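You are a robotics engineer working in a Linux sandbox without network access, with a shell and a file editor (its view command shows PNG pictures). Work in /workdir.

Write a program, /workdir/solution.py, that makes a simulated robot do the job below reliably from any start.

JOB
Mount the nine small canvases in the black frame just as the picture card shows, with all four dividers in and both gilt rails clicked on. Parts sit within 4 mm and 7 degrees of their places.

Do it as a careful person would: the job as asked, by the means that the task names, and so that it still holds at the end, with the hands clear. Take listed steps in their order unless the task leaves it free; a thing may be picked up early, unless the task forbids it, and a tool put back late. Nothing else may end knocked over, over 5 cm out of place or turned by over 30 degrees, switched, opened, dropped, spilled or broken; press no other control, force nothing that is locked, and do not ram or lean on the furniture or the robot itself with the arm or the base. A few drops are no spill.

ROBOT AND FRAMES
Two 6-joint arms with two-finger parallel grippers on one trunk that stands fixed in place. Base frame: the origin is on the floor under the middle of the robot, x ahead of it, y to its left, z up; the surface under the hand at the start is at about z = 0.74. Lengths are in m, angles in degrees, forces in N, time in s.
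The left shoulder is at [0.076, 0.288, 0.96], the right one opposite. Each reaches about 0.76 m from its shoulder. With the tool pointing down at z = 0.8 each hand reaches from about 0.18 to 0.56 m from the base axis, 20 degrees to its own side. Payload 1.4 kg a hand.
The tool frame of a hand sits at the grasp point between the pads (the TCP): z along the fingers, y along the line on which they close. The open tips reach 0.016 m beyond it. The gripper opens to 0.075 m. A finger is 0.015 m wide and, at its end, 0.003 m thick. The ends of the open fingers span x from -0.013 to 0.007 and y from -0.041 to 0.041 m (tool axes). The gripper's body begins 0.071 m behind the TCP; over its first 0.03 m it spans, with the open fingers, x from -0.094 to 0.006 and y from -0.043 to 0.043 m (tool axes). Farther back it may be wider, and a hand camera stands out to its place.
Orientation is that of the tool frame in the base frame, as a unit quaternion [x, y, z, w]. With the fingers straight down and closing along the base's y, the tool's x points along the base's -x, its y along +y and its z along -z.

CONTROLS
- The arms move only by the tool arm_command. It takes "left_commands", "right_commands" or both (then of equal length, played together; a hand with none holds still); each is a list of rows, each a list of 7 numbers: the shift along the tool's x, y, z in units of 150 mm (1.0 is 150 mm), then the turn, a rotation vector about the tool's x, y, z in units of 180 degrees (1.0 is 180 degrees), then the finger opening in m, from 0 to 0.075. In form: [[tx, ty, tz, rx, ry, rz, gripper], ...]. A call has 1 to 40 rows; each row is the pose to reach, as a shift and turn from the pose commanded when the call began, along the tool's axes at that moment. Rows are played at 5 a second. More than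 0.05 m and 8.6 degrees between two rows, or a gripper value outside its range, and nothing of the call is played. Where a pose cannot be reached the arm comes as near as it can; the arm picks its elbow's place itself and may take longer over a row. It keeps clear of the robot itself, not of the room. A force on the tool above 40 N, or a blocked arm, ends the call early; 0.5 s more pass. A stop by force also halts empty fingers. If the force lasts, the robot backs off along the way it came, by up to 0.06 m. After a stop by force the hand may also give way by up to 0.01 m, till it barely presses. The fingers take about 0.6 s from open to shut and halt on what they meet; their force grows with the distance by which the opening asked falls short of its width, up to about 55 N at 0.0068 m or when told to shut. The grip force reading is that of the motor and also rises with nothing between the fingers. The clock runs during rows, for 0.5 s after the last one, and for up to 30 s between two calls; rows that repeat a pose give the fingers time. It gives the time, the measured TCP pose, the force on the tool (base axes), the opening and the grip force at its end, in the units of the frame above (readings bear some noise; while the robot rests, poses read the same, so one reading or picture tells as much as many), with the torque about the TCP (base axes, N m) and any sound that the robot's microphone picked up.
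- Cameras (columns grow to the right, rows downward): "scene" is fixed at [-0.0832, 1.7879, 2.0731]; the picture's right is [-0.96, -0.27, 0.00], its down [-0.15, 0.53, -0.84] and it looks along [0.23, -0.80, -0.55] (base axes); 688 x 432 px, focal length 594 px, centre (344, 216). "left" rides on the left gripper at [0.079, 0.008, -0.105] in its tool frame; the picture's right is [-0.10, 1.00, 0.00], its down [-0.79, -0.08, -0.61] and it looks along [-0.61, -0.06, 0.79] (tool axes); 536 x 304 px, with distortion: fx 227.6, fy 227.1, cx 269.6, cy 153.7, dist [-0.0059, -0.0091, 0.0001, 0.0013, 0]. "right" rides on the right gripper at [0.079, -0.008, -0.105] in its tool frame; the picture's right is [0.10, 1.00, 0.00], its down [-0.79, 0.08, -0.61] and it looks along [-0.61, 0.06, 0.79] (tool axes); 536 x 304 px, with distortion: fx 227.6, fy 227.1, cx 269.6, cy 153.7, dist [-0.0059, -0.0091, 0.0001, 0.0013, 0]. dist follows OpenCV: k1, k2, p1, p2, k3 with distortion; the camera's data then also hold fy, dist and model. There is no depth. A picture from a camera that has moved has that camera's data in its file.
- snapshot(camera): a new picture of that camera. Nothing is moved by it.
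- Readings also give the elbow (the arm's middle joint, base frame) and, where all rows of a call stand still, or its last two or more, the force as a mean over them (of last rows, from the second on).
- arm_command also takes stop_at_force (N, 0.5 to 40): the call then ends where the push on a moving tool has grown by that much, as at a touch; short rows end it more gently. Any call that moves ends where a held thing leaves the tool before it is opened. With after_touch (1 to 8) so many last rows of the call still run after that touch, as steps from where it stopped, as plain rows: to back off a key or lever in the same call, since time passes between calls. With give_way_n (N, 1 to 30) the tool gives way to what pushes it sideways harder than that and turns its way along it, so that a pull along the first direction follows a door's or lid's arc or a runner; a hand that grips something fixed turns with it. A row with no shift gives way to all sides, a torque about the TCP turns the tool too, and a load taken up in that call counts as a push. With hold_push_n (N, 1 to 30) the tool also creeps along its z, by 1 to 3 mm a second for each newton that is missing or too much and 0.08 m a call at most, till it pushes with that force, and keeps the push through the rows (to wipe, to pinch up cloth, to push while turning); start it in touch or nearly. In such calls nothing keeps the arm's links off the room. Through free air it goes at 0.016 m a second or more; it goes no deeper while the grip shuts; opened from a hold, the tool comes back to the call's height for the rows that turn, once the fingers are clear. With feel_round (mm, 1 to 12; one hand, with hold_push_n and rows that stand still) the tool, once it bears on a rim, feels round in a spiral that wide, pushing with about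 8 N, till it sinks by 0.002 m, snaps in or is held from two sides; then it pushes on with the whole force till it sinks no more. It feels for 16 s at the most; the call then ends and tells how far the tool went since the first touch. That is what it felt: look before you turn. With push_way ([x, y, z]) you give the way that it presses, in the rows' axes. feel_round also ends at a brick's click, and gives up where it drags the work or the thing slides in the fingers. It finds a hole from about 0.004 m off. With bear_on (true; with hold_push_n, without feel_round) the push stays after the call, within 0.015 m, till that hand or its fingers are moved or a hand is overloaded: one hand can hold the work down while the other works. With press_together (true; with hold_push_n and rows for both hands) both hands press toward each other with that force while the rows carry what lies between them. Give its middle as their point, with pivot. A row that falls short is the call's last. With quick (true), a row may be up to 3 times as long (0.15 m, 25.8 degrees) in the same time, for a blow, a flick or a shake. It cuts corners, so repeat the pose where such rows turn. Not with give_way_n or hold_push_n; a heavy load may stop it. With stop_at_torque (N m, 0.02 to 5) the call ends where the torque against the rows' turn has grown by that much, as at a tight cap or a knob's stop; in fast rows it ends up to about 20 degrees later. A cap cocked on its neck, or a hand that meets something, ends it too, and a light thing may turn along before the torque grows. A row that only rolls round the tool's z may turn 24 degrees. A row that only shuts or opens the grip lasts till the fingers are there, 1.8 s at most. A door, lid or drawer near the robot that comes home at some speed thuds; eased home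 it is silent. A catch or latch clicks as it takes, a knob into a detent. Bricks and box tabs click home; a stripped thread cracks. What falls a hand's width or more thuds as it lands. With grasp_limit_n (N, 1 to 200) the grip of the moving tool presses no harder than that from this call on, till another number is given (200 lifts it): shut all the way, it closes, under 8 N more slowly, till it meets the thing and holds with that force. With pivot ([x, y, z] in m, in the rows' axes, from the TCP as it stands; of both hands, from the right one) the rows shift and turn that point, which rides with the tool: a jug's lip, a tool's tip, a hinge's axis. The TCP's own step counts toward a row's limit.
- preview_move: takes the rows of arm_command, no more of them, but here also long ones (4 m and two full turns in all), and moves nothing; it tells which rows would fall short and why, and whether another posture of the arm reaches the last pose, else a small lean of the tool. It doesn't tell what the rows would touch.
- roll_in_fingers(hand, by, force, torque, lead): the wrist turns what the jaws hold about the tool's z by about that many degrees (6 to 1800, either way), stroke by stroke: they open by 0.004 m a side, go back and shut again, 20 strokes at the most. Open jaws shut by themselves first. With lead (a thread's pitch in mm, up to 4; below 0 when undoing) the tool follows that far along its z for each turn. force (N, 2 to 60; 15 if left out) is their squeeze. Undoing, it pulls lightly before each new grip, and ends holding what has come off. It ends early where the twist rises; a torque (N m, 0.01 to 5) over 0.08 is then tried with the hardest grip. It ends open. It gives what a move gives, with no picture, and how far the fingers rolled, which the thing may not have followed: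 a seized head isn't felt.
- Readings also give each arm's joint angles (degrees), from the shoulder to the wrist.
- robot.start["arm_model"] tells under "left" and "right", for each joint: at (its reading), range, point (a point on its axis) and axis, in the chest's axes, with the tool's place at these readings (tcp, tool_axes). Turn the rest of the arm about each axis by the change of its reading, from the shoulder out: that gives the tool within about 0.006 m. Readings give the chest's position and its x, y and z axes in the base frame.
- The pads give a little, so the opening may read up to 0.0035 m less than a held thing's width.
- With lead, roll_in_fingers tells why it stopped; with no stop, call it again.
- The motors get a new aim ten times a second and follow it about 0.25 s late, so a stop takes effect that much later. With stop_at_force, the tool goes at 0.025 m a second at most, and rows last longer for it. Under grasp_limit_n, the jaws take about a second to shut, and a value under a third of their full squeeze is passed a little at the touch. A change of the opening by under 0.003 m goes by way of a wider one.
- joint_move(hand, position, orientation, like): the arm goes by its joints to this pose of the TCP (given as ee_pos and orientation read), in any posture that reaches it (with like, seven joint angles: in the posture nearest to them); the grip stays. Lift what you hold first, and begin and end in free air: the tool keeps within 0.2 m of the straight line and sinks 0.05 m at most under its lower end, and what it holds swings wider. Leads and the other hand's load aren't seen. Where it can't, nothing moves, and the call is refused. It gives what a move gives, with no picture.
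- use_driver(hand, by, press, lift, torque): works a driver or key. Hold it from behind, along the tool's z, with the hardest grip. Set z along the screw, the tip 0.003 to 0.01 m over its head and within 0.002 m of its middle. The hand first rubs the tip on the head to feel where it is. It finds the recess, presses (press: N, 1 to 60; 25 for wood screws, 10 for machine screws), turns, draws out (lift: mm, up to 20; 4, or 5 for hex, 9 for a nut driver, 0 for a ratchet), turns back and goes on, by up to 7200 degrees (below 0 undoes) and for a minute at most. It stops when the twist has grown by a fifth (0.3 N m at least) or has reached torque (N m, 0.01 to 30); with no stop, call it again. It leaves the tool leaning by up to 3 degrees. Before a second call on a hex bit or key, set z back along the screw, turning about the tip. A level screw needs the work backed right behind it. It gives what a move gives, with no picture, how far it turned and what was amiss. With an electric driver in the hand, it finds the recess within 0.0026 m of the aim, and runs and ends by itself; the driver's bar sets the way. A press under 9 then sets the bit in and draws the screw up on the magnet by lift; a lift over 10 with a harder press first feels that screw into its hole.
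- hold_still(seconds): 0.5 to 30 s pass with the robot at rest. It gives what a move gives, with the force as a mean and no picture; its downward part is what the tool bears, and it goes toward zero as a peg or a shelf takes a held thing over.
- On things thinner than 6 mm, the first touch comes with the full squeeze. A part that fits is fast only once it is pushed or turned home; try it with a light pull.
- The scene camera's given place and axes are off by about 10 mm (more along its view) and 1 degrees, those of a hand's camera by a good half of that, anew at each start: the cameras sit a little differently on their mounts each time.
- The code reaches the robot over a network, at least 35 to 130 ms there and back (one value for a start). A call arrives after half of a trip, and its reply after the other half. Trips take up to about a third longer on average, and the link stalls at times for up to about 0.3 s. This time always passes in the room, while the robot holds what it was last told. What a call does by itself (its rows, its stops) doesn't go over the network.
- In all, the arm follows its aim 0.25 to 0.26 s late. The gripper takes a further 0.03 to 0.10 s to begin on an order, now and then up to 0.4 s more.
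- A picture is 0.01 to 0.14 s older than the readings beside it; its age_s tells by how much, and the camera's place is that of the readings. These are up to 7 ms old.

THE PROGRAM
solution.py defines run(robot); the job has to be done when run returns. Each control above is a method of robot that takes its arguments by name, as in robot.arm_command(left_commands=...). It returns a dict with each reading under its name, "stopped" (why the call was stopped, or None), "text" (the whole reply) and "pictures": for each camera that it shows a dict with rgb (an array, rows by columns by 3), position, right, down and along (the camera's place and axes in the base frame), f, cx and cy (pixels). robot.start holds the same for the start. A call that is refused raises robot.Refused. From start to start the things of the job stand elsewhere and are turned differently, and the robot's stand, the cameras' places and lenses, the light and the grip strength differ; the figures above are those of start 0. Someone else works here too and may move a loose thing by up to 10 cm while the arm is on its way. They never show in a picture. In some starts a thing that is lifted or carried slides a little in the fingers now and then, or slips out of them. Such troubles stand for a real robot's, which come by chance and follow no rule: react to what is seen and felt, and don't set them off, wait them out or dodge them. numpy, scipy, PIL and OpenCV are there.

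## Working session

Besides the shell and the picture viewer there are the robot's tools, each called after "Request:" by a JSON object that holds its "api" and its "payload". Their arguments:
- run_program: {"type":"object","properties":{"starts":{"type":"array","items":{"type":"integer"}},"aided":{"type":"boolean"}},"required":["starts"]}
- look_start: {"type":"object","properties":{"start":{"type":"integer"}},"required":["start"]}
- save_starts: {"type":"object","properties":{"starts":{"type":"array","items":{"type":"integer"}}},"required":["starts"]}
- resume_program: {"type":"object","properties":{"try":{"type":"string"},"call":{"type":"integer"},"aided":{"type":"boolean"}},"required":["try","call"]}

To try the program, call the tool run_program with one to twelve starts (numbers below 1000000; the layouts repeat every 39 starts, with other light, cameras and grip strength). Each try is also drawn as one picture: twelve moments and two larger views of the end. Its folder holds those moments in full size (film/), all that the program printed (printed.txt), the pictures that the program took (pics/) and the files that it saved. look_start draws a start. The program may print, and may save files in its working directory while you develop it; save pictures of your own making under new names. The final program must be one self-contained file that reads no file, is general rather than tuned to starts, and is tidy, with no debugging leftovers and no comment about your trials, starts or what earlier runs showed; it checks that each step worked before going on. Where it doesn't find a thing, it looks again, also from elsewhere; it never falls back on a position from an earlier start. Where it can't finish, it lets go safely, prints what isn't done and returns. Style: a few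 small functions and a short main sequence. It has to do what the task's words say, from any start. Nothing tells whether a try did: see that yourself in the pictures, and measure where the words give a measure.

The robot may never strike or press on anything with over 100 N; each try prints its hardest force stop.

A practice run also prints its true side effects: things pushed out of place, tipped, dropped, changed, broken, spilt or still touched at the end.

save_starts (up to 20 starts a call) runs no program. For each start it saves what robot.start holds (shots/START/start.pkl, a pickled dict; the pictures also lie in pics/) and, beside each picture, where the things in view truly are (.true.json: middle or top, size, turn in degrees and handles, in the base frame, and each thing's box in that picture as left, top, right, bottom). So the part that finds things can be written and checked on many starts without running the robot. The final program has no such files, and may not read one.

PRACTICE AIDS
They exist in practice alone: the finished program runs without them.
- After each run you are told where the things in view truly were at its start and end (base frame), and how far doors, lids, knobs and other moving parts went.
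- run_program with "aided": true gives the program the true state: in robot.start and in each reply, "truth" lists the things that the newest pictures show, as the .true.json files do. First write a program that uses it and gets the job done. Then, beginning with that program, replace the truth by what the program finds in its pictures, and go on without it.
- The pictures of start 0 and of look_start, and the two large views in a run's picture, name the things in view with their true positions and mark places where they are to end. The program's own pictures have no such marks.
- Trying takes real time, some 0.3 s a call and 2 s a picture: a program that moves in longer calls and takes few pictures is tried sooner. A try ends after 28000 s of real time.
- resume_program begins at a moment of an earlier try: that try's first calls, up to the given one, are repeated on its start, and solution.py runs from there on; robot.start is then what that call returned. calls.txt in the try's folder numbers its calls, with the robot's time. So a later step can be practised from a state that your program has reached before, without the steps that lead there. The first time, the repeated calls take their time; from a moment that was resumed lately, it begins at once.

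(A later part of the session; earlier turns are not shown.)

Request:
{"api": "run_program", "payload": {"starts": [24,31,32,33,34,35,36,38,8,17,20,3], "aided": true}}

```text
start 24: the program ran to its end; ended at 1213 s after 538 calls; force stops 0; side effects: none; picture: runs/037_start24/film.png
truly, at the start (base frame, m): floater frame middle [0.448, 0.006, 0.751], turned -80.0 degrees; short divider middle [0.477, 0.319, 0.757], turned -93.0 degrees; long divider middle [0.475, 0.275, 0.757], turned -93.0 degrees; short divider middle [0.472, 0.231, 0.757], turned -93.0 degrees; long divider middle [0.47, 0.187, 0.757], turned -93.0 degrees; moon canvas middle [0.304, -0.443, 0.751], turned 125.0 degrees; cloud canvas middle [0.429, -0.419, 0.751], turned 81.0 degrees; bird canvas middle [0.459, -0.222, 0.751], turned 37.0 degrees; mountain canvas middle [0.554, -0.432, 0.751], turned 15.0 degrees; sun canvas middle [0.374, -0.291, 0.751], turned -20.0 degrees; barn canvas middle [0.556, -0.257, 0.751], turned 170.0 degrees; lake canvas middle [0.671, -0.227, 0.751], turned 80.0 degrees; tree canvas middle [0.65, -0.334, 0.751], turned 171.0 degrees; field canvas middle [0.332, -0.197, 0.751], turned 45.0 degrees; gilt rail middle [0.483, 0.384, 0.747], turned -87.0 degrees; gilt rail middle [0.415, 0.464, 0.747], turned -114.0 degrees
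truly, at the end (base frame, m): floater frame middle [0.394, -0.006, 0.751], turned -79.0 degrees; short divider middle [0.401, -0.038, 0.751], turned -79.0 degrees; long divider middle [0.426, 0.0, 0.751], turned -169.0 degrees; short divider middle [0.388, 0.026, 0.751], turned -79.0 degrees; long divider middle [0.362, -0.012, 0.751], turned -169.0 degrees; moon canvas middle [0.446, 0.071, 0.757], turned -79.0 degrees; cloud canvas middle [0.458, 0.006, 0.757], turned -79.0 degrees; bird canvas middle [0.471, -0.058, 0.757], turned -79.0 degrees; mountain canvas middle [0.381, 0.057, 0.757], turned -78.0 degrees; sun canvas middle [0.394, -0.007, 0.757], turned -78.0 degrees; barn canvas middle [0.407, -0.072, 0.757], turned -79.0 degrees; lake canvas middle [0.316, 0.044, 0.757], turned -79.0 degrees; tree canvas middle [0.329, -0.02, 0.757], turned -79.0 degrees; field canvas middle [0.342, -0.082, 0.757], turned -78.0 degrees; gilt rail middle [0.373, 0.1, 0.763], turned -79.0 degrees; gilt rail middle [0.415, -0.112, 0.763], turned -79.0 degrees
All parts are mounted, and both rails are clicked on.

start 31: the program ran to its end; ended at 1526 s after 654 calls; force stops 0; side effects: none; picture: runs/037_start31/film.png
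truly, at the start (base frame, m): floater frame middle [0.484, 0.025, 0.751], turned -89.0 degrees; short divider middle [0.471, 0.326, 0.757], turned -90.0 degrees; long divider middle [0.471, 0.282, 0.757], turned -90.0 degrees; short divider middle [0.471, 0.238, 0.757], turned -90.0 degrees; long divider middle [0.472, 0.194, 0.757], turned -90.0 degrees; moon canvas middle [0.605, -0.191, 0.751], turned -1.0 degrees; cloud canvas middle [0.609, -0.44, 0.751], turned -150.0 degrees; bird canvas middle [0.468, -0.153, 0.751], turned 92.0 degrees; mountain canvas middle [0.619, -0.339, 0.751], turned 73.0 degrees; sun canvas middle [0.359, -0.157, 0.751], turned -132.0 degrees; barn canvas middle [0.329, -0.359, 0.751], turned -37.0 degrees; lake canvas middle [0.443, -0.317, 0.751], turned 168.0 degrees; tree canvas middle [0.533, -0.316, 0.751], turned 23.0 degrees; field canvas middle [0.346, -0.273, 0.751], turned 37.0 degrees; gilt rail middle [0.488, 0.37, 0.747], turned -90.0 degrees; gilt rail middle [0.484, 0.459, 0.747], turned 61.0 degrees
truly, at the end (base frame, m): floater frame middle [0.381, 0.01, 0.751], turned -88.0 degrees; short divider middle [0.382, -0.022, 0.751], turned -88.0 degrees; long divider middle [0.414, 0.012, 0.751], turned -178.0 degrees; short divider middle [0.38, 0.043, 0.751], turned -88.0 degrees; long divider middle [0.348, 0.009, 0.751], turned -178.0 degrees; moon canvas middle [0.444, 0.079, 0.757], turned -88.0 degrees; cloud canvas middle [0.448, 0.014, 0.757], turned -89.0 degrees; bird canvas middle [0.448, -0.053, 0.757], turned -88.0 degrees; mountain canvas middle [0.38, 0.077, 0.757], turned -88.0 degrees; sun canvas middle [0.381, 0.01, 0.757], turned -89.0 degrees; barn canvas middle [0.383, -0.056, 0.757],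 turned -88.0 degrees; lake canvas middle [0.313, 0.072, 0.757], turned -88.0 degrees; tree canvas middle [0.315, 0.008, 0.757], turned -89.0 degrees; field canvas middle [0.316, -0.056, 0.757], turned -88.0 degrees; gilt rail middle [0.378, 0.118, 0.763], turned -88.0 degrees; gilt rail middle [0.385, -0.098, 0.763], turned 92.0 degrees
All parts are mounted, and both rails are clicked on.

start 32: the program ran to its end; ended at 1587 s after 682 calls; force stops 0; side effects: none; picture: runs/037_start32/film.png
truly, at the start (base frame, m): floater frame middle [0.442, 0.016, 0.751], turned -88.0 degrees; short divider middle [0.455, 0.317, 0.757], turned -97.0 degrees; long divider middle [0.45, 0.273, 0.757], turned -97.0 degrees; short divider middle [0.444, 0.229, 0.757], turned -97.0 degrees; long divider middle [0.438, 0.186, 0.757], turned -97.0 degrees; moon canvas middle [0.336, -0.158, 0.751], turned -93.0 degrees; cloud canvas middle [0.353, -0.394, 0.751], turned -152.0 degrees; bird canvas middle [0.432, -0.178, 0.751], turned 14.0 degrees; mountain canvas middle [0.576, -0.271, 0.751], turned 0.0 degrees; sun canvas middle [0.252, -0.163, 0.751], turned -106.0 degrees; barn canvas middle [0.425, -0.275, 0.751], turned 39.0 degrees; lake canvas middle [0.614, -0.44, 0.751], turned -54.0 degrees; tree canvas middle [0.345, -0.273, 0.751], turned 79.0 degrees; field canvas middle [0.539, -0.189, 0.751], turned 150.0 degrees; gilt rail middle [0.438, 0.37, 0.747], turned -90.0 degrees; gilt rail middle [0.478, 0.446, 0.747], turned -104.0 degrees
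truly, at the end (base frame, m): floater frame middle [0.396, 0.02, 0.751], turned -85.0 degrees; short divider middle [0.398, -0.012, 0.751], turned -85.0 degrees; long divider middle [0.429, 0.023, 0.751], turned -175.0 degrees; short divider middle [0.393, 0.053, 0.751], turned -85.0 degrees; long divider middle [0.363, 0.018, 0.751], turned -176.0 degrees; moon canvas middle [0.456, 0.092, 0.757], turned -86.0 degrees; cloud canvas middle [0.461, 0.025, 0.757], turned -85.0 degrees; bird canvas middle [0.466, -0.041, 0.757], turned -85.0 degrees; mountain canvas middle [0.391, 0.084, 0.757], turned -85.0 degrees; sun canvas middle [0.395, 0.021, 0.757], turned -85.0 degrees; barn canvas middle [0.401, -0.046, 0.757], turned -85.0 degrees; lake canvas middle [0.325, 0.079, 0.757], turned -85.0 degrees; tree canvas middle [0.33, 0.015, 0.757], turned -86.0 degrees; field canvas middle [0.334, -0.049, 0.757], turned -85.0 degrees; gilt rail middle [0.387, 0.128, 0.763], turned -85.0 degrees; gilt rail middle [0.404, -0.088, 0.763], turned -85.0 degrees
Trouble: the fingers missed the white divider
Trouble: the fingers missed the white divider
Trouble: the fingers missed the white divider
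Trouble: the fingers missed the white divider
Trouble: the fingers missed the white divider
Trouble: the fingers missed the white divider
All parts are mounted, and both rails are clicked on.

start 33: the program ran to its end; ended at 73 s after 45 calls; force stops 0; side effects: none; picture: runs/037_start33/film.png
truly, at the start (base frame, m): floater frame middle [0.462, 0.02, 0.751], turned -92.0 degrees; short divider middle [0.438, 0.316, 0.757], turned -90.0 degrees; long divider middle [0.438, 0.272, 0.757], turned -90.0 degrees; short divider middle [0.438, 0.228, 0.757], turned -90.0 degrees; long divider middle [0.438, 0.184, 0.757], turned -90.0 degrees; moon canvas middle [0.53, -0.25, 0.751], turned -65.0 degrees; cloud canvas middle [0.256, -0.316, 0.751], turned -106.0 degrees; bird canvas middle [0.397, -0.274, 0.751], turned -11.0 degrees; mountain canvas middle [0.455, -0.166, 0.751], turned 156.0 degrees; sun canvas middle [0.479, -0.386, 0.751], turned 59.0 degrees; barn canvas middle [0.366, -0.181, 0.751], turned 164.0 degrees; lake canvas middle [0.354, -0.404, 0.751], turned -66.0 degrees; tree canvas middle [0.569, -0.166, 0.751], turned -93.0 degrees; field canvas middle [0.686, -0.301, 0.751], turned 5.0 degrees; gilt rail middle [0.393, 0.371, 0.747], turned -86.0 degrees; gilt rail middle [0.502, 0.481, 0.747], turned 60.0 degrees
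truly, at the end (base frame, m): floater frame middle [0.433, 0.027, 0.751], turned -92.0 degrees; short divider middle [0.438, 0.316, 0.757], turned -90.0 degrees; long divider middle [0.438, 0.272, 0.757], turned -90.0 degrees; short divider middle [0.438, 0.228, 0.757], turned -90.0 degrees; long divider middle [0.438, 0.184, 0.757], turned -90.0 degrees; moon canvas middle [0.53, -0.25, 0.751], turned -65.0 degrees; cloud canvas middle [0.256, -0.316, 0.751], turned -106.0 degrees; bird canvas middle [0.397, -0.274, 0.751], turned -11.0 degrees; mountain canvas middle [0.455, -0.166, 0.751], turned 156.0 degrees; sun canvas middle [0.479, -0.386, 0.751], turned 59.0 degrees; barn canvas middle [0.366, -0.181, 0.751], turned 164.0 degrees; lake canvas middle [0.354, -0.404, 0.751], turned -66.0 degrees; tree canvas middle [0.569, -0.166, 0.751], turned -93.0 degrees; field canvas middle [0.686, -0.301, 0.751], turned 5.0 degrees; gilt rail middle [0.393, 0.371, 0.747], turned -86.0 degrees; gilt rail middle [0.502, 0.481, 0.747], turned 60.0 degrees
Stopped: the left camera does not find the frame
Not mounted: grey divider, white divider, grey divider, white divider, moon canvas, cloud canvas, bird canvas, mountain canvas, sun canvas, barn canvas, lake canvas, tree canvas, field canvas, gilt rail, gilt rail. Rails clicked on: 0 of 2.

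start 34: the program ran to its end; ended at 1218 s after 538 calls; force stops 0; side effects: none; picture: runs/037_start34/film.png
truly, at the start (base frame, m): floater frame middle [0.432, -0.093, 0.751], turned -92.0 degrees; short divider middle [0.456, 0.216, 0.757], turned -95.0 degrees; long divider middle [0.452, 0.173, 0.757], turned -95.0 degrees; short divider middle [0.449, 0.129, 0.757], turned -95.0 degrees; long divider middle [0.445, 0.085, 0.757], turned -95.0 degrees; moon canvas middle [0.704, -0.373, 0.751], turned -168.0 degrees; cloud canvas middle [0.254, -0.379, 0.751], turned -45.0 degrees; bird canvas middle [0.277, -0.514, 0.751], turned 33.0 degrees; mountain canvas middle [0.63, -0.358, 0.751], turned -85.0 degrees; sun canvas middle [0.35, -0.292, 0.751], turned -14.0 degrees; barn canvas middle [0.433, -0.273, 0.751], turned -174.0 degrees; lake canvas middle [0.395, -0.534, 0.751], turned 104.0 degrees; tree canvas middle [0.44, -0.35, 0.751], turned -81.0 degrees; field canvas middle [0.511, -0.513, 0.751], turned 36.0 degrees; gilt rail middle [0.364, 0.283, 0.747], turned -87.0 degrees; gilt rail middle [0.388, 0.363, 0.747], turned -68.0 degrees
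truly, at the end (base frame, m): floater frame middle [0.395, -0.093, 0.751], turned -90.0 degrees; short divider middle [0.395, -0.125, 0.751], turned -90.0 degrees; long divider middle [0.427, -0.093, 0.751], turned -180.0 degrees; short divider middle [0.394, -0.06, 0.751], turned -90.0 degrees; moon canvas middle [0.459, -0.027, 0.757], turned -90.0 degrees; cloud canvas middle [0.461, -0.093, 0.757], turned -90.0 degrees; bird canvas middle [0.459, -0.157, 0.757], turned -90.0 degrees; mountain canvas middle [0.394, -0.028, 0.757], turned -89.0 degrees; sun canvas middle [0.394, -0.093, 0.757], turned -90.0 degrees; barn canvas middle [0.394, -0.16, 0.757], turned -90.0 degrees; gilt rail middle [0.394, 0.015, 0.763], turned -90.0 degrees; gilt rail middle [0.395, -0.201, 0.763], turned 90.0 degrees; canvas ledge middle [0.359, 0.56, 0.749], turned -90.0 degrees; top clamp middle [0.447, 0.56, 0.752], turned -90.0 degrees; rimmed roller middle [0.41, -0.66, 0.767], turned -90.0 degrees; roller cradle middle [0.448, -0.66, 0.754], turned -90.0 degrees
All parts are mounted, and both rails are clicked on.

start 35: the program ran to its end; ended at 1747 s after 705 calls; force stops 0; side effects: none; picture: runs/037_start35/film.png
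truly, at the start (base frame, m): floater frame middle [0.538, -0.035, 0.751], turned -90.0 degrees; short divider middle [0.512, 0.301, 0.757], turned -89.0 degrees; long divider middle [0.513, 0.257, 0.757], turned -89.0 degrees; short divider middle [0.514, 0.213, 0.757], turned -89.0 degrees; long divider middle [0.515, 0.169, 0.757], turned -89.0 degrees; moon canvas middle [0.7, -0.314, 0.751], turned 31.0 degrees; cloud canvas middle [0.452, -0.208, 0.751], turned 0.0 degrees; bird canvas middle [0.365, -0.043, 0.751], turned -52.0 degrees; mountain canvas middle [0.481, -0.491, 0.751], turned 96.0 degrees; sun canvas middle [0.476, -0.359, 0.751], turned -164.0 degrees; barn canvas middle [0.396, -0.337, 0.751], turned 86.0 degrees; lake canvas middle [0.59, -0.425, 0.751], turned 144.0 degrees; tree canvas middle [0.751, -0.212, 0.751], turned -109.0 degrees; field canvas middle [0.553, -0.216, 0.751], turned 144.0 degrees; gilt rail middle [0.493, 0.413, 0.747], turned 88.0 degrees; gilt rail middle [0.547, 0.368, 0.747], turned -92.0 degrees
truly, at the end (base frame, m): floater frame middle [0.405, -0.028, 0.751], turned -88.0 degrees; short divider middle [0.406, -0.06, 0.751], turned -88.0 degrees; long divider middle [0.438, -0.027, 0.751], turned -178.0 degrees; short divider middle [0.404, 0.005, 0.751], turned -88.0 degrees; long divider middle [0.372, -0.029, 0.751], turned -178.0 degrees; moon canvas middle [0.469, 0.039, 0.757], turned -88.0 degrees; cloud canvas middle [0.47, -0.025, 0.757], turned -88.0 degrees; bird canvas middle [0.472, -0.091, 0.757], turned -88.0 degrees; mountain canvas middle [0.402, 0.038, 0.757], turned -88.0 degrees; sun canvas middle [0.404, -0.028, 0.757], turned -88.0 degrees; barn canvas middle [0.406, -0.094,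 0.757], turned -88.0 degrees; lake canvas middle [0.336, 0.034, 0.757], turned -88.0 degrees; tree canvas middle [0.339, -0.031, 0.757], turned -88.0 degrees; field canvas middle [0.34, -0.094, 0.757], turned -88.0 degrees; gilt rail middle [0.408, -0.136, 0.763], turned 92.0 degrees; gilt rail middle [0.401, 0.08, 0.763], turned -88.0 degrees
Trouble: the right arm is stopped: stopped in row 5 (right hand): the held thing left the tool; the commanded pose is now the measured one
All parts are mounted, and both rails are clicked on.

start 36: the program ran to its end; ended at 1569 s after 657 calls; force stops 0; side effects: none; picture: runs/037_start36/film.png
truly, at the start (base frame, m): floater frame middle [0.496, -0.134, 0.751], turned -85.0 degrees; short divider middle [0.463, 0.168, 0.757], turned -94.0 degrees; long divider middle [0.46, 0.124, 0.757], turned -94.0 degrees; short divider middle [0.457, 0.08, 0.757], turned -94.0 degrees; long divider middle [0.455, 0.036, 0.757], turned -94.0 degrees; moon canvas middle [0.313, -0.292, 0.751], turned -92.0 degrees; cloud canvas middle [0.678, -0.197, 0.751], turned -107.0 degrees; bird canvas middle [0.326, -0.408, 0.751], turned 142.0 degrees; mountain canvas middle [0.498, -0.489, 0.751], turned 87.0 degrees; sun canvas middle [0.429, -0.397, 0.751], turned 165.0 degrees; barn canvas middle [0.532, -0.33, 0.751], turned -15.0 degrees; lake canvas middle [0.422, -0.546, 0.751], turned 86.0 degrees; tree canvas middle [0.732, -0.406, 0.751], turned 50.0 degrees; field canvas middle [0.578, -0.536, 0.751], turned 15.0 degrees; gilt rail middle [0.469, 0.234, 0.747], turned -82.0 degrees; gilt rail middle [0.539, 0.306, 0.747], turned -75.0 degrees
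truly, at the end (base frame, m): floater frame middle [0.388, -0.135, 0.751], turned -87.0 degrees; long divider middle [0.356, -0.137, 0.751], turned 3.0 degrees; mountain canvas middle [0.384, -0.07, 0.757], turned -87.0 degrees; sun canvas middle [0.388, -0.136, 0.757], turned -87.0 degrees; lake canvas middle [0.318, -0.074, 0.757], turned -87.0 degrees; tree canvas middle [0.322, -0.139, 0.757], turned -87.0 degrees; field canvas middle [0.324, -0.203, 0.757], turned -87.0 degrees; gilt rail middle [0.383, -0.027, 0.763], turned -87.0 degrees; gilt rail middle [0.394, -0.243, 0.763], turned 93.0 degrees; canvas ledge middle [0.409, 0.51, 0.749], turned -90.0 degrees; top clamp middle [0.497, 0.51, 0.752], turned -90.0 degrees; rimmed roller middle [0.46, -0.71, 0.767], turned -90.0 degrees; roller cradle middle [0.498, -0.71, 0.754], turned -90.0 degrees; easel base middle [0.498, 0.725, 0.76], turned -90.0 degrees; head rail middle [0.583, 0.51, 0.746], turned -90.0 degrees; key roller middle [0.536, -0.723, 0.767], turned -90.0 degrees
All parts are mounted, and both rails are clicked on.

start 38: the program ran to its end; ended at 1393 s after 606 calls; force stops 0; side effects: none; picture: runs/037_start38/film.png
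truly, at the start (base frame, m): floater frame middle [0.538, -0.085, 0.751], turned -90.0 degrees; short divider middle [0.445, 0.215, 0.757], turned -93.0 degrees; long divider middle [0.442, 0.171, 0.757], turned -93.0 degrees; short divider middle [0.44, 0.127, 0.757], turned -93.0 degrees; long divider middle [0.438, 0.083, 0.757], turned -93.0 degrees; moon canvas middle [0.672, -0.442, 0.751], turned -79.0 degrees; cloud canvas middle [0.446, -0.435, 0.751], turned -15.0 degrees; bird canvas middle [0.66, -0.257, 0.751], turned -21.0 degrees; mountain canvas middle [0.542, -0.491, 0.751], turned 36.0 degrees; sun canvas middle [0.366, -0.144, 0.751], turned 142.0 degrees; barn canvas middle [0.715, -0.362, 0.751], turned 113.0 degrees; lake canvas middle [0.553, -0.272, 0.751], turned 145.0 degrees; tree canvas middle [0.563, -0.393, 0.751], turned 75.0 degrees; field canvas middle [0.452, -0.268, 0.751], turned 115.0 degrees; gilt rail middle [0.52, 0.271, 0.747], turned -92.0 degrees; gilt rail middle [0.476, 0.37, 0.747], turned -84.0 degrees
truly, at the end (base frame, m): floater frame middle [0.409, -0.082, 0.751], turned -91.0 degrees; short divider middle [0.409, -0.115, 0.751], turned -91.0 degrees; long divider middle [0.442, -0.083, 0.751], turned 179.0 degrees; short divider middle [0.41, -0.05, 0.751], turned -91.0 degrees; long divider middle [0.376, -0.082, 0.751], turned 179.0 degrees; moon canvas middle [0.474, -0.018, 0.757], turned -91.0 degrees; cloud canvas middle [0.475, -0.084, 0.757], turned -89.0 degrees; bird canvas middle [0.475, -0.15, 0.757], turned -91.0 degrees; mountain canvas middle [0.409, -0.017, 0.757], turned -91.0 degrees; sun canvas middle [0.408, -0.082, 0.757], turned -91.0 degrees; barn canvas middle [0.406, -0.149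, 0.757], turned -91.0 degrees; lake canvas middle [0.343, -0.017, 0.757], turned -91.0 degrees; tree canvas middle [0.342, -0.082, 0.757], turned -91.0 degrees; field canvas middle [0.341, -0.146, 0.757], turned -91.0 degrees; gilt rail middle [0.411, 0.026, 0.763], turned -91.0 degrees; gilt rail middle [0.407, -0.19, 0.763], turned 89.0 degrees
All parts are mounted, and both rails are clicked on.

start 8: the program ran to its end; ended at 1353 s after 568 calls; force stops 0; side effects: none; picture: runs/037_start8/film.png
truly, at the start (base frame, m): floater frame middle [0.392, 0.069, 0.751], turned -86.0 degrees; short divider middle [0.438, 0.366, 0.757], turned -90.0 degrees; long divider middle [0.438, 0.322, 0.757], turned -90.0 degrees; short divider middle [0.438, 0.278, 0.757], turned -90.0 degrees; long divider middle [0.438, 0.234, 0.757], turned -90.0 degrees; moon canvas middle [0.607, -0.253, 0.751], turned -135.0 degrees; cloud canvas middle [0.402, -0.229, 0.751], turned 14.0 degrees; bird canvas middle [0.371, -0.114, 0.751], turned -70.0 degrees; mountain canvas middle [0.51, -0.27, 0.751], turned -12.0 degrees; sun canvas middle [0.364, -0.312, 0.751], turned 113.0 degrees; barn canvas middle [0.271, -0.162, 0.751], turned -56.0 degrees; lake canvas middle [0.596, -0.099, 0.751], turned 161.0 degrees; tree canvas middle [0.453, -0.103, 0.751], turned -179.0 degrees; field canvas middle [0.551, -0.37, 0.751], turned -114.0 degrees; gilt rail middle [0.426, 0.434, 0.747], turned -90.0 degrees; gilt rail middle [0.434, 0.516, 0.747], turned -114.0 degrees
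truly, at the end (base frame, m): floater frame middle [0.387, 0.072, 0.751], turned -86.0 degrees; short divider middle [0.389, 0.04, 0.751], turned -86.0 degrees; long divider middle [0.419, 0.074, 0.751], turned -176.0 degrees; short divider middle [0.384, 0.105, 0.751], turned -86.0 degrees; long divider middle [0.354, 0.07, 0.751], turned -176.0 degrees; moon canvas middle [0.448, 0.143, 0.757], turned -87.0 degrees; cloud canvas middle [0.452, 0.077, 0.757], turned -86.0 degrees; bird canvas middle [0.456, 0.012, 0.757], turned -86.0 degrees; mountain canvas middle [0.383, 0.138, 0.757], turned -86.0 degrees; sun canvas middle [0.386, 0.073, 0.757], turned -87.0 degrees; barn canvas middle [0.392, 0.007, 0.757], turned -86.0 degrees; lake canvas middle [0.315, 0.132, 0.757], turned -86.0 degrees; tree canvas middle [0.321, 0.067, 0.757], turned -86.0 degrees; field canvas middle [0.324, 0.003, 0.757], turned -86.0 degrees; gilt rail middle [0.379, 0.18, 0.763], turned -86.0 degrees; gilt rail middle [0.394, -0.036, 0.763], turned -86.0 degrees
All parts are mounted, and both rails are clicked on.

start 17: the program ran to its end; ended at 1768 s after 753 calls; force stops 0; side effects: none; picture: runs/037_start17/film.png
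truly, at the start (base frame, m): floater frame middle [0.438, -0.085, 0.751], turned -90.0 degrees; short divider middle [0.356, 0.217, 0.757], turned -94.0 degrees; long divider middle [0.353, 0.173, 0.757], turned -94.0 degrees; short divider middle [0.35, 0.129, 0.757], turned -94.0 degrees; long divider middle [0.346, 0.085, 0.757], turned -94.0 degrees; moon canvas middle [0.659, -0.441, 0.751], turned -75.0 degrees; cloud canvas middle [0.62, -0.302, 0.751], turned 137.0 degrees; bird canvas middle [0.314, -0.455, 0.751], turned -24.0 degrees; mountain canvas middle [0.42, -0.369, 0.751], turned -65.0 degrees; sun canvas middle [0.332, -0.26, 0.751], turned -81.0 degrees; barn canvas middle [0.576, -0.416, 0.751], turned 136.0 degrees; lake canvas middle [0.421, -0.458, 0.751], turned 125.0 degrees; tree canvas middle [0.467, -0.267, 0.751], turned 73.0 degrees; field canvas middle [0.282, -0.342, 0.751], turned -122.0 degrees; gilt rail middle [0.445, 0.291, 0.747], turned -89.0 degrees; gilt rail middle [0.405, 0.391, 0.747], turned 105.0 degrees
truly, at the end (base frame, m): floater frame middle [0.389, -0.085, 0.751], turned -88.0 degrees; short divider middle [0.39, -0.118, 0.751], turned -88.0 degrees; long divider middle [0.422, -0.084, 0.751], turned -178.0 degrees; short divider middle [0.388, -0.053, 0.751], turned -88.0 degrees; moon canvas middle [0.452, -0.018, 0.757], turned -88.0 degrees; cloud canvas middle [0.454, -0.084, 0.757], turned -88.0 degrees; bird canvas middle [0.456, -0.15, 0.757], turned -88.0 degrees; mountain canvas middle [0.388, -0.02, 0.757], turned -88.0 degrees; sun canvas middle [0.389, -0.086, 0.757], turned -88.0 degrees; barn canvas middle [0.391, -0.152, 0.757], turned -88.0 degrees; lake canvas middle [0.32, -0.022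, 0.757], turned -89.0 degrees; tree canvas middle [0.324, -0.087, 0.757], turned -88.0 degrees; field canvas middle [0.324, -0.152, 0.757], turned -88.0 degrees; gilt rail middle [0.386, 0.023, 0.763], turned -88.0 degrees; gilt rail middle [0.393, -0.193, 0.763], turned -88.0 degrees; canvas ledge middle [0.359, 0.56, 0.749], turned -90.0 degrees
All parts are mounted, and both rails are clicked on.

start 20: the program ran to its end; ended at 1363 s after 579 calls; force stops 0; side effects: none; picture: runs/037_start20/film.png
truly, at the start (base frame, m): floater frame middle [0.477, -0.03, 0.751], turned -92.0 degrees; short divider middle [0.462, 0.265, 0.757], turned -91.0 degrees; long divider middle [0.461, 0.221, 0.757], turned -91.0 degrees; short divider middle [0.46, 0.177, 0.757], turned -91.0 degrees; long divider middle [0.459, 0.133, 0.757], turned -91.0 degrees; moon canvas middle [0.315, -0.406, 0.751], turned -174.0 degrees; cloud canvas middle [0.629, -0.511, 0.751], turned 71.0 degrees; bird canvas middle [0.359, -0.482, 0.751], turned 102.0 degrees; mountain canvas middle [0.749, -0.341, 0.751], turned -86.0 degrees; sun canvas middle [0.448, -0.323, 0.751], turned -26.0 degrees; barn canvas middle [0.341, -0.231, 0.751], turned 174.0 degrees; lake canvas middle [0.534, -0.298, 0.751], turned 122.0 degrees; tree canvas middle [0.419, -0.206, 0.751], turned -30.0 degrees; field canvas middle [0.336, -0.321, 0.751], turned -5.0 degrees; gilt rail middle [0.381, 0.346, 0.747], turned -91.0 degrees; gilt rail middle [0.556, 0.46, 0.747], turned 79.0 degrees
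truly, at the end (base frame, m): floater frame middle [0.389, -0.042, 0.751], turned -93.0 degrees; short divider middle [0.388, -0.075, 0.751], turned -93.0 degrees; long divider middle [0.422, -0.044, 0.751], turned 177.0 degrees; short divider middle [0.391, -0.01, 0.751], turned -93.0 degrees; long divider middle [0.356, -0.041, 0.751], turned 177.0 degrees; moon canvas middle [0.458, 0.019, 0.757], turned -92.0 degrees; cloud canvas middle [0.454, -0.047, 0.757], turned -93.0 degrees; bird canvas middle [0.451, -0.111, 0.757], turned -93.0 degrees; mountain canvas middle [0.391, 0.024, 0.757], turned -92.0 degrees; sun canvas middle [0.389, -0.042, 0.757], turned -93.0 degrees; barn canvas middle [0.385, -0.108, 0.757], turned -93.0 degrees; lake canvas middle [0.326, 0.026, 0.757], turned -94.0 degrees; tree canvas middle [0.323, -0.039, 0.757], turned -92.0 degrees; field canvas middle [0.319, -0.103, 0.757], turned -93.0 degrees; gilt rail middle [0.394, 0.066, 0.763], turned -93.0 degrees; gilt rail middle [0.384, -0.15, 0.763], turned 87.0 degrees
All parts are mounted, and both rails are clicked on.

start 3: the program ran to its end; ended at 1239 s after 576 calls; force stops 0; side effects: none; picture: runs/037_start3/film.png
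truly, at the start (base frame, m): floater frame middle [0.538, -0.135, 0.751], turned -90.0 degrees; short divider middle [0.518, 0.161, 0.757], turned -96.0 degrees; long divider middle [0.513, 0.117, 0.757], turned -96.0 degrees; short divider middle [0.509, 0.073, 0.757], turned -96.0 degrees; long divider middle [0.505, 0.029, 0.757], turned -96.0 degrees; moon canvas middle [0.542, -0.386, 0.751], turned 94.0 degrees; cloud canvas middle [0.448, -0.37, 0.751], turned -33.0 degrees; bird canvas middle [0.395, -0.524, 0.751], turned 69.0 degrees; mountain canvas middle [0.718, -0.571, 0.751], turned -134.0 degrees; sun canvas middle [0.503, -0.494, 0.751], turned -105.0 degrees; barn canvas middle [0.56, -0.309, 0.751], turned 125.0 degrees; lake canvas middle [0.602, -0.47, 0.751], turned -1.0 degrees; tree canvas middle [0.752, -0.354, 0.751], turned -67.0 degrees; field canvas middle [0.795, -0.458, 0.751], turned -36.0 degrees; gilt rail middle [0.476, 0.223, 0.747], turned -96.0 degrees; gilt rail middle [0.509, 0.341, 0.747], turned -104.0 degrees
truly, at the end (base frame, m): floater frame middle [0.385, -0.155, 0.751], turned -90.0 degrees; short divider middle [0.385, -0.188, 0.751], turned -90.0 degrees; long divider middle [0.419, -0.155, 0.751], turned -180.0 degrees; short divider middle [0.385, -0.122, 0.751], turned -90.0 degrees; long divider middle [0.352, -0.155, 0.751], turned -180.0 degrees; moon canvas middle [0.45, -0.09, 0.757], turned -90.0 degrees; cloud canvas middle [0.451, -0.154, 0.757], turned -90.0 degrees; bird canvas middle [0.451, -0.22, 0.757], turned -90.0 degrees; mountain canvas middle [0.386, -0.089, 0.757], turned -90.0 degrees; sun canvas middle [0.385, -0.154, 0.757], turned -90.0 degrees; barn canvas middle [0.385, -0.221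, 0.757], turned -90.0 degrees; lake canvas middle [0.319, -0.09, 0.757], turned -90.0 degrees; tree canvas middle [0.319, -0.155, 0.757], turned -90.0 degrees; field canvas middle [0.795, -0.458, 0.751], turned -36.0 degrees; gilt rail middle [0.476, 0.223, 0.747], turned -96.0 degrees; gilt rail middle [0.509, 0.341, 0.747], turned -104.0 degrees
Trouble: the right arm has no room to work there
Trouble: the right arm has no room to work there
Trouble: the right arm has no room to work there
Trouble: the right arm has no room to work there
Trouble: the right arm has no room to work there
Trouble: the right arm has no room to work there
Trouble: the right arm has no room to work there
Trouble: the right arm has no room to work there
Trouble: the right arm has no room to work there
Trouble: the right arm has no room to work there
Trouble: the right arm has no room to work there
Trouble: the right arm has no room to work there
Trouble: the right arm has no room to work there
Trouble: the right arm has no room to work there
Trouble: the right arm has no room to work there
Trouble: the right arm has no room to work there
Trouble: the right arm has no room to work there
Trouble: the right arm has no room to work there
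Trouble: the right arm has no room to work there
Trouble: the right arm has no room to work there
Trouble: the right arm has no room to work there
Trouble: the right arm has no room to work there
Trouble: the right arm has no room to work there
Trouble: the right arm has no room to work there
Stopped: a field canvas does not go into its place
Not mounted: field canvas, gilt rail, gilt rail. Rails clicked on: 0 of 2.
```

```bash
cd /workdir; cat runs/037_start33/log.txt; cat lg.sh; cat pv.py; ls runs/037_start33/pics | head -50
```

```text
calibrate left 5 0.58 [-0.    0.15 -0.19 -4.37  1.01 -0.89] [469.84   8.22 740.    -0.    -0.   -91.6 ]
END cpu 13 calls 45
#!/bin/bash
# condensed log
grep -v "frame 0.[6-9]\|frame 1.0\|held [01].[06-9]\|  seen \|line up\|settle\|CHECKP\|  gap \|loose [01].[07-9]\| at [01].[04-9]" runs/$1/log.txt | cut -c1-${2:-150}
exec(open('dev.py').read())
import sys
d=glob.glob('runs/'+sys.argv[1])[0]; V=views(d); K=1.5 if len(sys.argv)<9 else 1
ims=[]
for k in sys.argv[2:]:
    im=cv2.resize(mkview(V[int(k)]).picture['rgb'],None,fx=K,fy=K,interpolation=cv2.INTER_CUBIC); im=(255*(im/255.)**.7).astype(np.uint8)
    cv2.putText(im,k+' '+V[int(k)]['tag'],(4,14),0,.5,(255,255,0)); ims.append(im)
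wr('v/a.png',grid(ims,2 if K>1 else 3))
000_left.json
000_left.png
000_right.json
000_right.png
000_scene.json
000_scene.png
004_left.json
004_left.png
006_left.json
006_left.png
008_left.json
008_left.png
011_left.json
011_left.png
013_left.json
013_left.png
016_left.json
016_left.png
018_left.json
018_left.png
020_left.json
020_left.png
023_left.json
023_left.png
025_left.json
025_left.png
028_left.json
028_left.png
030_left.json
030_left.png
033_left.json
033_left.png
035_left.json
035_left.png
038_left.json
038_left.png
040_left.json
040_left.png
043_left.json
043_left.png
045_left.json
045_left.png
048_left.json
048_left.png
050_left.json
050_left.png
053_left.json
053_left.png
```

```bash
cd /workdir && grep -n -v "settle" runs/037_start32/log.txt | cut -c1-230 | sed -n 1,190p
```

```text
1:calibrate left 8 0.66 [ 0.    0.13 -0.06 -2.    0.54 -1.63] [442.51  18.12 740.     0.     0.   -88.45]
2:calibrate right 8 0.91 [ 0.    0.29  0.3  -0.61 -2.28 -0.06] [442.19  17.33 740.     0.     0.   -88.92]
3:card [0.93 0.95 0.73 0.93 0.88 0.92 0.93 0.92 0.78] [-0.24  0.2   0.02 -0.03  0.1   0.08  0.21  0.07  0.65]
4:  rest 0.68 [444.6  252.34 739.25  -0.45  -0.   -97.69]
5:  found cloud canvas [ 347.38 -396.1   737.83   -0.49   -0.98 -152.22] 0.97 
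6:  found moon canvas [ 331.91 -157.73  734.41    0.16   -0.04  -92.65] 0.96 
7:  found tree canvas [ 343.5  -274.18  735.05   -0.24    0.41   78.51] 0.96 
8:  found barn canvas [ 424.89 -276.66  734.43   -0.14   -0.07   39.45] 0.95 
9:  found mountain canvas [ 579.66 -277.49  734.29   -0.44   -0.36   -0.26] 0.95 
10:  found sun canvas [ 241.85 -166.32  735.12   -0.13    0.1  -106.83] 0.93 
11:  found lake canvas [ 612.35 -449.53  734.97   -0.32   -0.08  -54.18] 0.92 
12:  found gilt rail [435.69 372.53 739.9    0.09  -0.05  89.53] 0.90 
13:  found bird canvas [ 431.49 -178.19  735.47   -0.3    -0.3    13.87] 0.89 
14:  found field canvas [ 538.21 -194.09  734.31   -0.2    -0.08  149.86] 0.87 
15:  found gilt rail [473.48 452.59 739.87   0.     0.    75.79] 0.83 
16:  seen short divider [453. 318. 751. -98.] err [-1. -2. -1. -1.]
17:  seen long divider [448. 274. 751. -98.] err [-1. -3. -1. -1.]
18:  seen short divider [442. 231. 751. -98.] err [-1. -2. -1. -1.]
19:  seen long divider [436. 187. 752. -98.] err [-1. -2. -0. -1.]
20:  seen moon canvas [ 332. -158.  734.  -93.] err [-0. -4. -6.  0.]
21:  seen cloud canvas [ 347. -396.  738. -152.] err [ 6. -1. -2. -0.]
22:  seen bird canvas [ 431. -178.  735.   14.] err [-1. -0. -5. -0.]
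23:  seen mountain canvas [ 580. -277.  734.   -0.] err [ 4. -6. -6. -0.]
24:  seen sun canvas [ 242. -166.  735. -107.] err [ 6. -9. -5. -1.]
25:  seen barn canvas [ 425. -277.  734.   39.] err [-1. -1. -6.  0.]
26:  seen lake canvas [ 612. -450.  735.  -54.] err [ 7. -7. -5. -0.]
27:  seen tree canvas [ 344. -274.  735.   79.] err [-1.  1. -5. -0.]
28:  seen field canvas [ 538. -194.  734.  150.] err [-2.  5. -6. -0.]
29:  seen gilt rail [436. 373. 740.  90.] err [ -3.  -2.  -0. 180.]
30:  seen gilt rail [473. 453. 740.  76.] err [ -5.  -6.  -0. 180.]
31:  glare 15
32:DRAW [442.19  17.33 740.     0.     0.   -88.92] [380.    17.33 740.     0.     0.   -88.92]
33:   slide 0.0 left [-107.    -60.9    24.9  -127.28  127.28    0.  ]
34:    frame 0.83 [-0.63 -0.44 -0.76  0.04  0.29  0.5 ]
36:    frame 0.44 [1.91 1.3  0.87 0.32 0.77 1.43]
37:    frame 0.92 [ 2.11 11.33 -0.7  -0.07  0.16  1.4 ]
38:CHECKPOINT 85 grey divider
39:161 PLAN grey divider 0.0 left side 90 lean 0 [442. 231. 751. -98.] [391.  51. 745. -87.] True 
40:    loose 0.93 [-3.    1.9  -1.88  0.28  0.04  0.13] ends 0.85 T(4 1 3 tilt 0/0) n 38
41:    dip 1.02 shown 1.00
43:    at 0.50 [ 0.35 -0.62 -0.6  -0.2  -0.12  0.14] T(4 1 2 tilt 0/0) n 39
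44:    gap 12.6
45:    held 0.99 [ 0.2  -0.44  0.02  0.01 -0.04  0.09] T(1 -3 2 tilt 1/0) n 40
46:    frame 0.86 [ 1.34  0.72  0.75  0.18 -0.33 -0.06]
47:    held 0.96 [ 0.03 -0.02 -0.03 -0.01 -0.02 -0.01] T(0 0 2 tilt 1/0) n 41
48:   line up 0 [ 1.53 -0.23 29.51 -0.4  10.39  0.02]
53:    frame 0.83 [ 0.21 -0.06 -0.18  0.01 -0.01  0.1 ]
54:    held 0.84 [-0.05 -0.09 -0.05  0.03  0.04  0.02] T(0 0 1 tilt 10/10) n 42
55:   line up 1 [ 0.59 -0.66 -0.19 -0.14 -0.02 -0.15]
60:    frame 0.82 [-1.55  1.23 -0.16 -0.08 -0.06  0.14]
61:    held 0.83 [-0.02  0.04 -0.04  0.01  0.02  0.07] T(-0 -1 2 tilt 10/10) n 43
62:   line up 2 [ 1.77 -0.07  0.1  -0.21  0.05 -0.1 ]
65:    frame 0.78 [ 0.33 -0.58  0.2   0.14  0.05 -0.02]
66:    held 0.82 [-0.04 -0.   -0.02  0.01  0.03  0.  ] T(-0 -1 2 tilt 10/10) n 44
67:   line up 3 [-0.13  0.42  0.29 -0.01 -0.11  0.15]
68:    frame 0.86 [-3.11 -0.6  -0.37 -0.19  0.16 -0.26]
69:   stroke 0 [ 1.22 -0.7  -0.97 -0.86 -0.   -0.18] [] TRUE(-0 1 z 0..0 yaw 1) n 45
70:    frame 0.95 [ 0.05  1.58  0.48 -0.06 -0.11 -0.14]
71:    frame 0.95 [-1.47  0.45  0.25  0.13  0.1   0.14]
72:   sits grey divider [0.99 0.94] [1. 0. 0. 0.] apart 1.17 off [-0.2  0.2 -0.   0.2  0.2 -0. ] TRUE(-0 1 z 0..0 yaw 0) n 47
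73:CHECKPOINT 117 grey divider
74:235 PLAN grey divider 0.1 left side 90 lean 0 [453. 318. 751. -98.] [398. -10. 746. -87.] True 
75:    loose 0.89 [-4.31  0.53 -1.9   0.31 -0.01  0.36] ends 0.84 T(5 1 3 tilt 0/0) n 48
76:    dip 1.15 shown 1.00
78:    at 0.62 [ 0.97 -1.64  0.75 -0.37 -0.35 -0.21] T(3 1 3 tilt 0/0) n 49
79:    gap 12.6
80:    held 0.92 [ 0.28 -0.38  0.09  0.   -0.05  0.14] T(1 -4 3 tilt 1/0) n 50
81:    frame 0.85 [ 2.36 -1.62 -0.17  0.09 -0.47 -0.13]
82:    held 0.92 [ 0.02 -0.13  0.01  0.   -0.02 -0.1 ] T(1 -0 1 tilt 1/0) n 51
83:   line up 0 [ 1.73  1.46 28.97 -0.1  10.23 -0.33]
88:    frame 0.80 [-0.52  0.04  0.12 -0.09  0.07  0.13]
89:    held 0.84 [-0.   -0.06  0.05 -0.01 -0.04  0.04] T(0 0 -0 tilt 10/11) n 52
90:   line up 1 [ 1.75  1.2   1.26  0.28 -0.11 -0.13]
94:    frame 0.81 [ 0.21  0.07 -0.05 -0.05  0.02 -0.02]
95:    held 0.79 [-0.    0.02  0.04  0.   -0.02  0.04] T(-0 1 1 tilt 10/11) n 53
96:   line up 2 [-0.27 -0.09  0.91  0.02 -0.12  0.06]
97:    frame 0.84 [-3.68  1.31  0.19  0.09 -0.05 -0.41]
98:   stroke 0 [ 1.36 -0.98 -0.52 -0.54  0.11 -0.16] [] TRUE(0 0 z 0..1 yaw 0) n 54
99:    frame 0.89 [-0.47  0.5  -0.04  0.05  0.14 -0.07]
100:    frame 0.96 [ 0.18  0.59  0.9   0.14  0.26 -0.09]
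101:   sits grey divider [0.98 0.95] [1. 0. 0. 0.] apart 1.17 off [-0.1  0.3 -0.1  0.2  0.3 -0. ] TRUE(0 0 z 0..0 yaw 0) n 56
102:CHECKPOINT 145 white divider
103:302 PLAN white divider 0.0 left side 90 lean 0 [436. 187. 752. -98.] [ 364.   23.  747. -177.] True 
104:    loose 0.82 [-2.58  1.35 -0.01  0.11 -0.    0.4 ] ends 0.57 T(3 1 0 tilt 0/0) n 57
105:    dip 0.01 shown 1.00
107:    at 0.81 [ 0.5  -0.61 -0.35 -0.26  0.06  0.03] T(3 1 1 tilt 0/0) n 58
108:    gap 12.6
109:    held 1.00 [ 0.18 -0.27 -0.    0.   -0.02  0.15] T(1 -3 1 tilt 0/0) n 59
110:    frame 0.90 [-0.55 -0.19 -0.86 -0.31 -0.16  0.11]
111:    held 0.98 [-0.12  0.18 -0.01 -0.01 -0.03  0.12] T(2 -0 -0 tilt 1/1) n 60
112:   line up 0 [-4.43 -0.08 36.57  0.27 -9.67  0.69]
117:    frame 0.83 [ 0.12 -0.34 -0.12  0.11  0.06  0.36]
118:    held 0.86 [ 0.01  0.05 -0.    0.01 -0.01  0.1 ] T(2 1 -0 tilt 10/10) n 61
119:   line up 1 [-0.16 -1.18 -0.12  0.17 -0.08 -0.24]
122:    frame 0.82 [-0.2   0.37  0.55  0.12 -0.05 -0.01]
123:    held 0.87 [-0.02  0.03 -0.    0.01 -0.01  0.05] T(2 -0 -1 tilt 10/10) n 62
124:   line up 2 [ 0.4  -0.18 -0.02 -0.2  -0.04  0.03]
125:    frame 0.89 [-0.96 -0.97 -0.81 -0.35  0.42  0.23]
126:   stroke 0 [ 0.14 -0.36  0.57  0.97 -0.19 -0.25] [] TRUE(0 1 z 0..0 yaw 0) n 63
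127:    frame 0.89 [ 2.55  0.45  0.33  0.48 -0.42 -0.15]
128:    frame 0.92 [-0.32  0.12  0.4  -0.25  0.09 -0.08]
129:   sits white divider [0.67 0.8 ] [1. 0. 0. 0.] apart 1.13 off [ 0.1 -0.4 -0.1 -0.1 -0.3 -0. ] TRUE(0 1 z 0..0 yaw 0) n 65
130:CHECKPOINT 172 white divider
131:366 PLAN white divider 0.0 left side 90 lean 0 [448. 274. 751. -98.] [ 429.   26.  747. -177.] True 
132:    loose 0.82 [-3.44  0.44 -0.06  0.1   0.    0.34] ends 0.57 T(4 1 1 tilt 0/0) n 66
133:    dip 0.01 shown 1.00
135:    at 0.82 [ 0.76 -1.54  0.42 -0.24 -0.12 -0.31] T(4 1 1 tilt 0/0) n 67
136:    gap 12.6
137:    held 1.00 [ 0.29 -0.17 -0.    0.   -0.01  0.22] T(1 -4 1 tilt 0/0) n 68
138:    frame 0.84 [-1.29 -0.56 -0.79 -0.17  0.26 -0.01]
139:    held 0.98 [-0.07  0.06 -0.01 -0.   -0.02  0.05] T(2 -0 -0 tilt 0/0) n 69
140:   line up 0 [ -1.15   0.54  36.35   0.23 -10.08   0.49]
145:    frame 0.73 [ 0.12 -0.18  0.6   0.63  0.08  0.1 ]
146:    held 0.86 [-0.04  0.13 -0.   -0.01 -0.02  0.18] T(2 0 -1 tilt 10/10) n 70
147:   line up 1 [ 0.48 -0.52 -1.01  0.27 -0.52  0.09]
149:    frame 0.74 [-0.08  0.15  0.07 -0.07 -0.13 -0.02]
150:    held 0.88 [ 0.01  0.07 -0.   -0.   -0.02  0.06] T(2 -1 -1 tilt 10/10) n 71
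151:   line up 2 [-0.28 -0.04  0.88 -0.07 -0.05  0.13]
152:    frame 0.81 [-1.01  0.35 -0.7  -0.47 -0.09  0.29]
153:   stroke 0 [ 3.86  4.35  9.75  2.51  0.02 -0.21] [] TRUE(-4 4 z 9..10 yaw 0) n 72
154:    frame 0.77 [ 1.92 -0.47  0.06  0.7  -0.32 -0.28]
155:    frame 0.80 [-0.42  0.37  0.88 -0.53  0.05  0.05]
156:   sits white divider [0.53 0.69] [1. 0. 0. 0.] apart 0.96 off [-2.9  0.1  1.1  4.2 -4.8  5.7] TRUE(-1 4 z 5..14 yaw 86) n 74
157:CHECKPOINT 200 white divider
158:438 PLAN white divider 0.2 left side 90 lean 0 [ 429.   27.  749. -177.] [296. 380. 740.   3.] False askew
159:    loose 0.81 [-1.51  2.34 -1.76  0.3  -0.01 -1.88] ends 0.71 T(1 3 8 tilt 90/1) n 75
163:    gap 9.0
164:  TROUBLE the fingers missed the white divider
165:    frame 0.88 [-1.79  1.34 -1.39 -0.32  0.21 -0.  ]
166:  found white divider [424.32 -18.1  745.29  -0.59  -0.12   0.95] 0.73 askew
167:CHECKPOINT 215 white divider
168:467 PLAN white divider 0.3 right side 90 lean 8 [424. -18. 745.   1.] [ 352. -460.  740.  -87.] False askew
169:    loose 0.68 [ 5.68  0.04 -1.87  0.05 -0.01  0.54] ends -0.26 T(2 40 12 tilt 90/1) n 78
172:    gap 9.0
173:  TROUBLE the fingers missed the white divider
174:    frame 0.88 [1.39 3.85 0.48 0.32 0.34 0.31]
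175:  found white divider [396.58 302.2  752.13  -0.06  -0.07  88.92] 0.59 
176:CHECKPOINT 230 white divider
177:505 PLAN white divider 0.0 left side -90 lean 0 [397. 302. 752.  89.] [434.  28. 746.   4.] True 
178:    loose 0.00 [-2.29 10.84 -0.04  0.    0.    1.77] ends 0.06 T(-279 23 -6 tilt 0/0) n 81
180:    at 0.00 [ 0.17 -0.68  0.03  0.04 -0.1  -0.02] T(-279 -43 3 tilt 58/0) n 82
181:    gap 0.0
182:  TROUBLE the fingers missed the white divider
183:    frame 0.84 [ 1.45 -0.58 -0.45  0.07 -0.48  0.6 ]
184:  found white divider [360.43 180.53 751.41   0.08   0.03  94.27] 0.50 
185:CHECKPOINT 244 white divider
186:537 PLAN white divider 0.0 left side -90 lean 0 [360. 181. 751.  94.] [433.  26. 746.   4.] True 
187:    loose 0.02 [-6.67 -1.12 -0.07  0.   -0.    1.04] ends 0.09 T(-153 10 -5 tilt 0/0) n 85
189:    at 0.02 [ 1.19 -0.85  1.22  0.02 -0.13  0.05] T(-160 6 -5 tilt 0/0) n 86
190:    gap 0.0
191:  TROUBLE the fingers missed the white divider
192:    frame 0.84 [ 0.23 -0.02  0.08  0.05 -0.12  0.01]
193:  found white divider [421.56  30.32 770.53  -0.37  -0.14   1.47] 0.67 askew
194:CHECKPOINT 259 white divider
195:562 PLAN white divider 0.3 right side 90 lean 8 [422.  30. 771.   1.] [ 464. -420.  740.  -71.] False askew
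196:    loose 0.71 [11.66  0.56 -0.28  0.07  0.03 -0.8 ] ends 0.05 T(1 -9 -15 tilt 58/0) n 90
198:    gap 9.0
199:  TROUBLE the fingers missed the white divider
200:    frame 0.89 [-0.72  1.67  0.99 -0.12  0.56 -0.74]
201:  found white divider [ 429.9    49.45  738.87    0.1     0.39 -179.74] 0.86 askew
202:CHECKPOINT 273 white divider
203:595 PLAN white divider 17.6 right side -90 lean 8 [ 430.   49.  739. -180.] [ 464. -380.  740.   63.] False askew
204:    loose 0.89 [-1.51  0.42 -1.53  0.03  0.01  0.7 ] ends 0.02 T(-2 27 18 tilt 85/0) n 93
206:    gap 9.0
207:  TROUBLE the fingers missed the white divider
208:    frame 0.87 [ 0.48  0.65  0.43 -0.19 -0.27  0.37]
209:  found white divider [438.55  15.14 757.64   0.07   0.06   2.82] 0.65 askew
210:CHECKPOINT 286 white divider
211:618 PLAN white divider 0.3 right side 90 lean 8 [439.  15. 758.   3.] [ 408. -420.  740.  -56.] False askew
212:    loose 0.86 [-3.35  3.02  1.38 -0.05  0.02  0.28] ends 0.85 T(0 1 -6 tilt 23/0) n 96
214:    gap 14.7
215:    held 0.71 [-0.64 -0.47 -0.03 -0.   -0.03 -0.05] T(2 -0 -5 tilt 22/0) n 97
217:   set down [ 0.47 -0.41  6.97 -0.06 -0.34 -0.16]
218:CHECKPOINT 299 white divider
219:650 PLAN white divider 0.3 right side 90 lean 8 [ 408. -421.  740.  -56.] [436.  26. 747.   4.] True 
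220:    loose 1.00 [ 1.59  1.45 -1.78 -0.57  0.7  -0.58] ends 0.94 T(-0 9 2 tilt 0/1) n 98
221:    dip 0.02 shown 1.00
223:    at 1.00 [1.58 2.07 0.65 0.71 0.8  0.05] T(1 8 2 tilt 0/1) n 99
224:    gap 12.6
225:    held 0.79 [ 0.12  0.26  0.   -0.01 -0.03  0.44] T(8 -1 1 tilt 1/1) n 100
226:    frame 0.91 [-1.91 -2.69 -1.69 -0.28  0.42  0.34]
227:    held 1.00 [ 0.23 -0.03 -0.01  0.01 -0.1  -0.07] T(-1 -1 0 tilt 1/0) n 101
228:   line up 0 [ 3.29 -2.85 36.63 -0.38  9.94 -0.44]
230:    frame 0.85 [-0.41  0.07  1.04  0.57 -0.3  -0.16]
231:    held 1.00 [ 0.02 -0.22 -0.01 -0.01 -0.05 -0.16] T(-1 0 -1 tilt 10/9) n 102
232:   line up 1 [-0.14 -0.4  -0.91  0.31  0.88  0.01]
233:    frame 0.83 [-0.34 -1.65 -0.33 -0.23 -0.08  0.15]
234:   stroke 0 [ 0.5  -0.55 -0.21 -1.24 -0.02 -0.04] [] TRUE(0 1 z 0..0 yaw 0) n 103
235:    frame 0.75 [-1.6   0.87  0.39 -0.1   0.34 -0.19]
236:    frame 0.89 [ 2.75  1.4  -0.01  0.46 -0.3  -0.44]
```

```bash
cd /workdir && python3 pv.py 037_start33 0 1 2 3 4 5 6 7 8 9 10 11 12 13 14 && cp v/a.png v/b.png && python3 pv.py 037_start32 71 72 73 74 75 76
```

```text
(no output)
```

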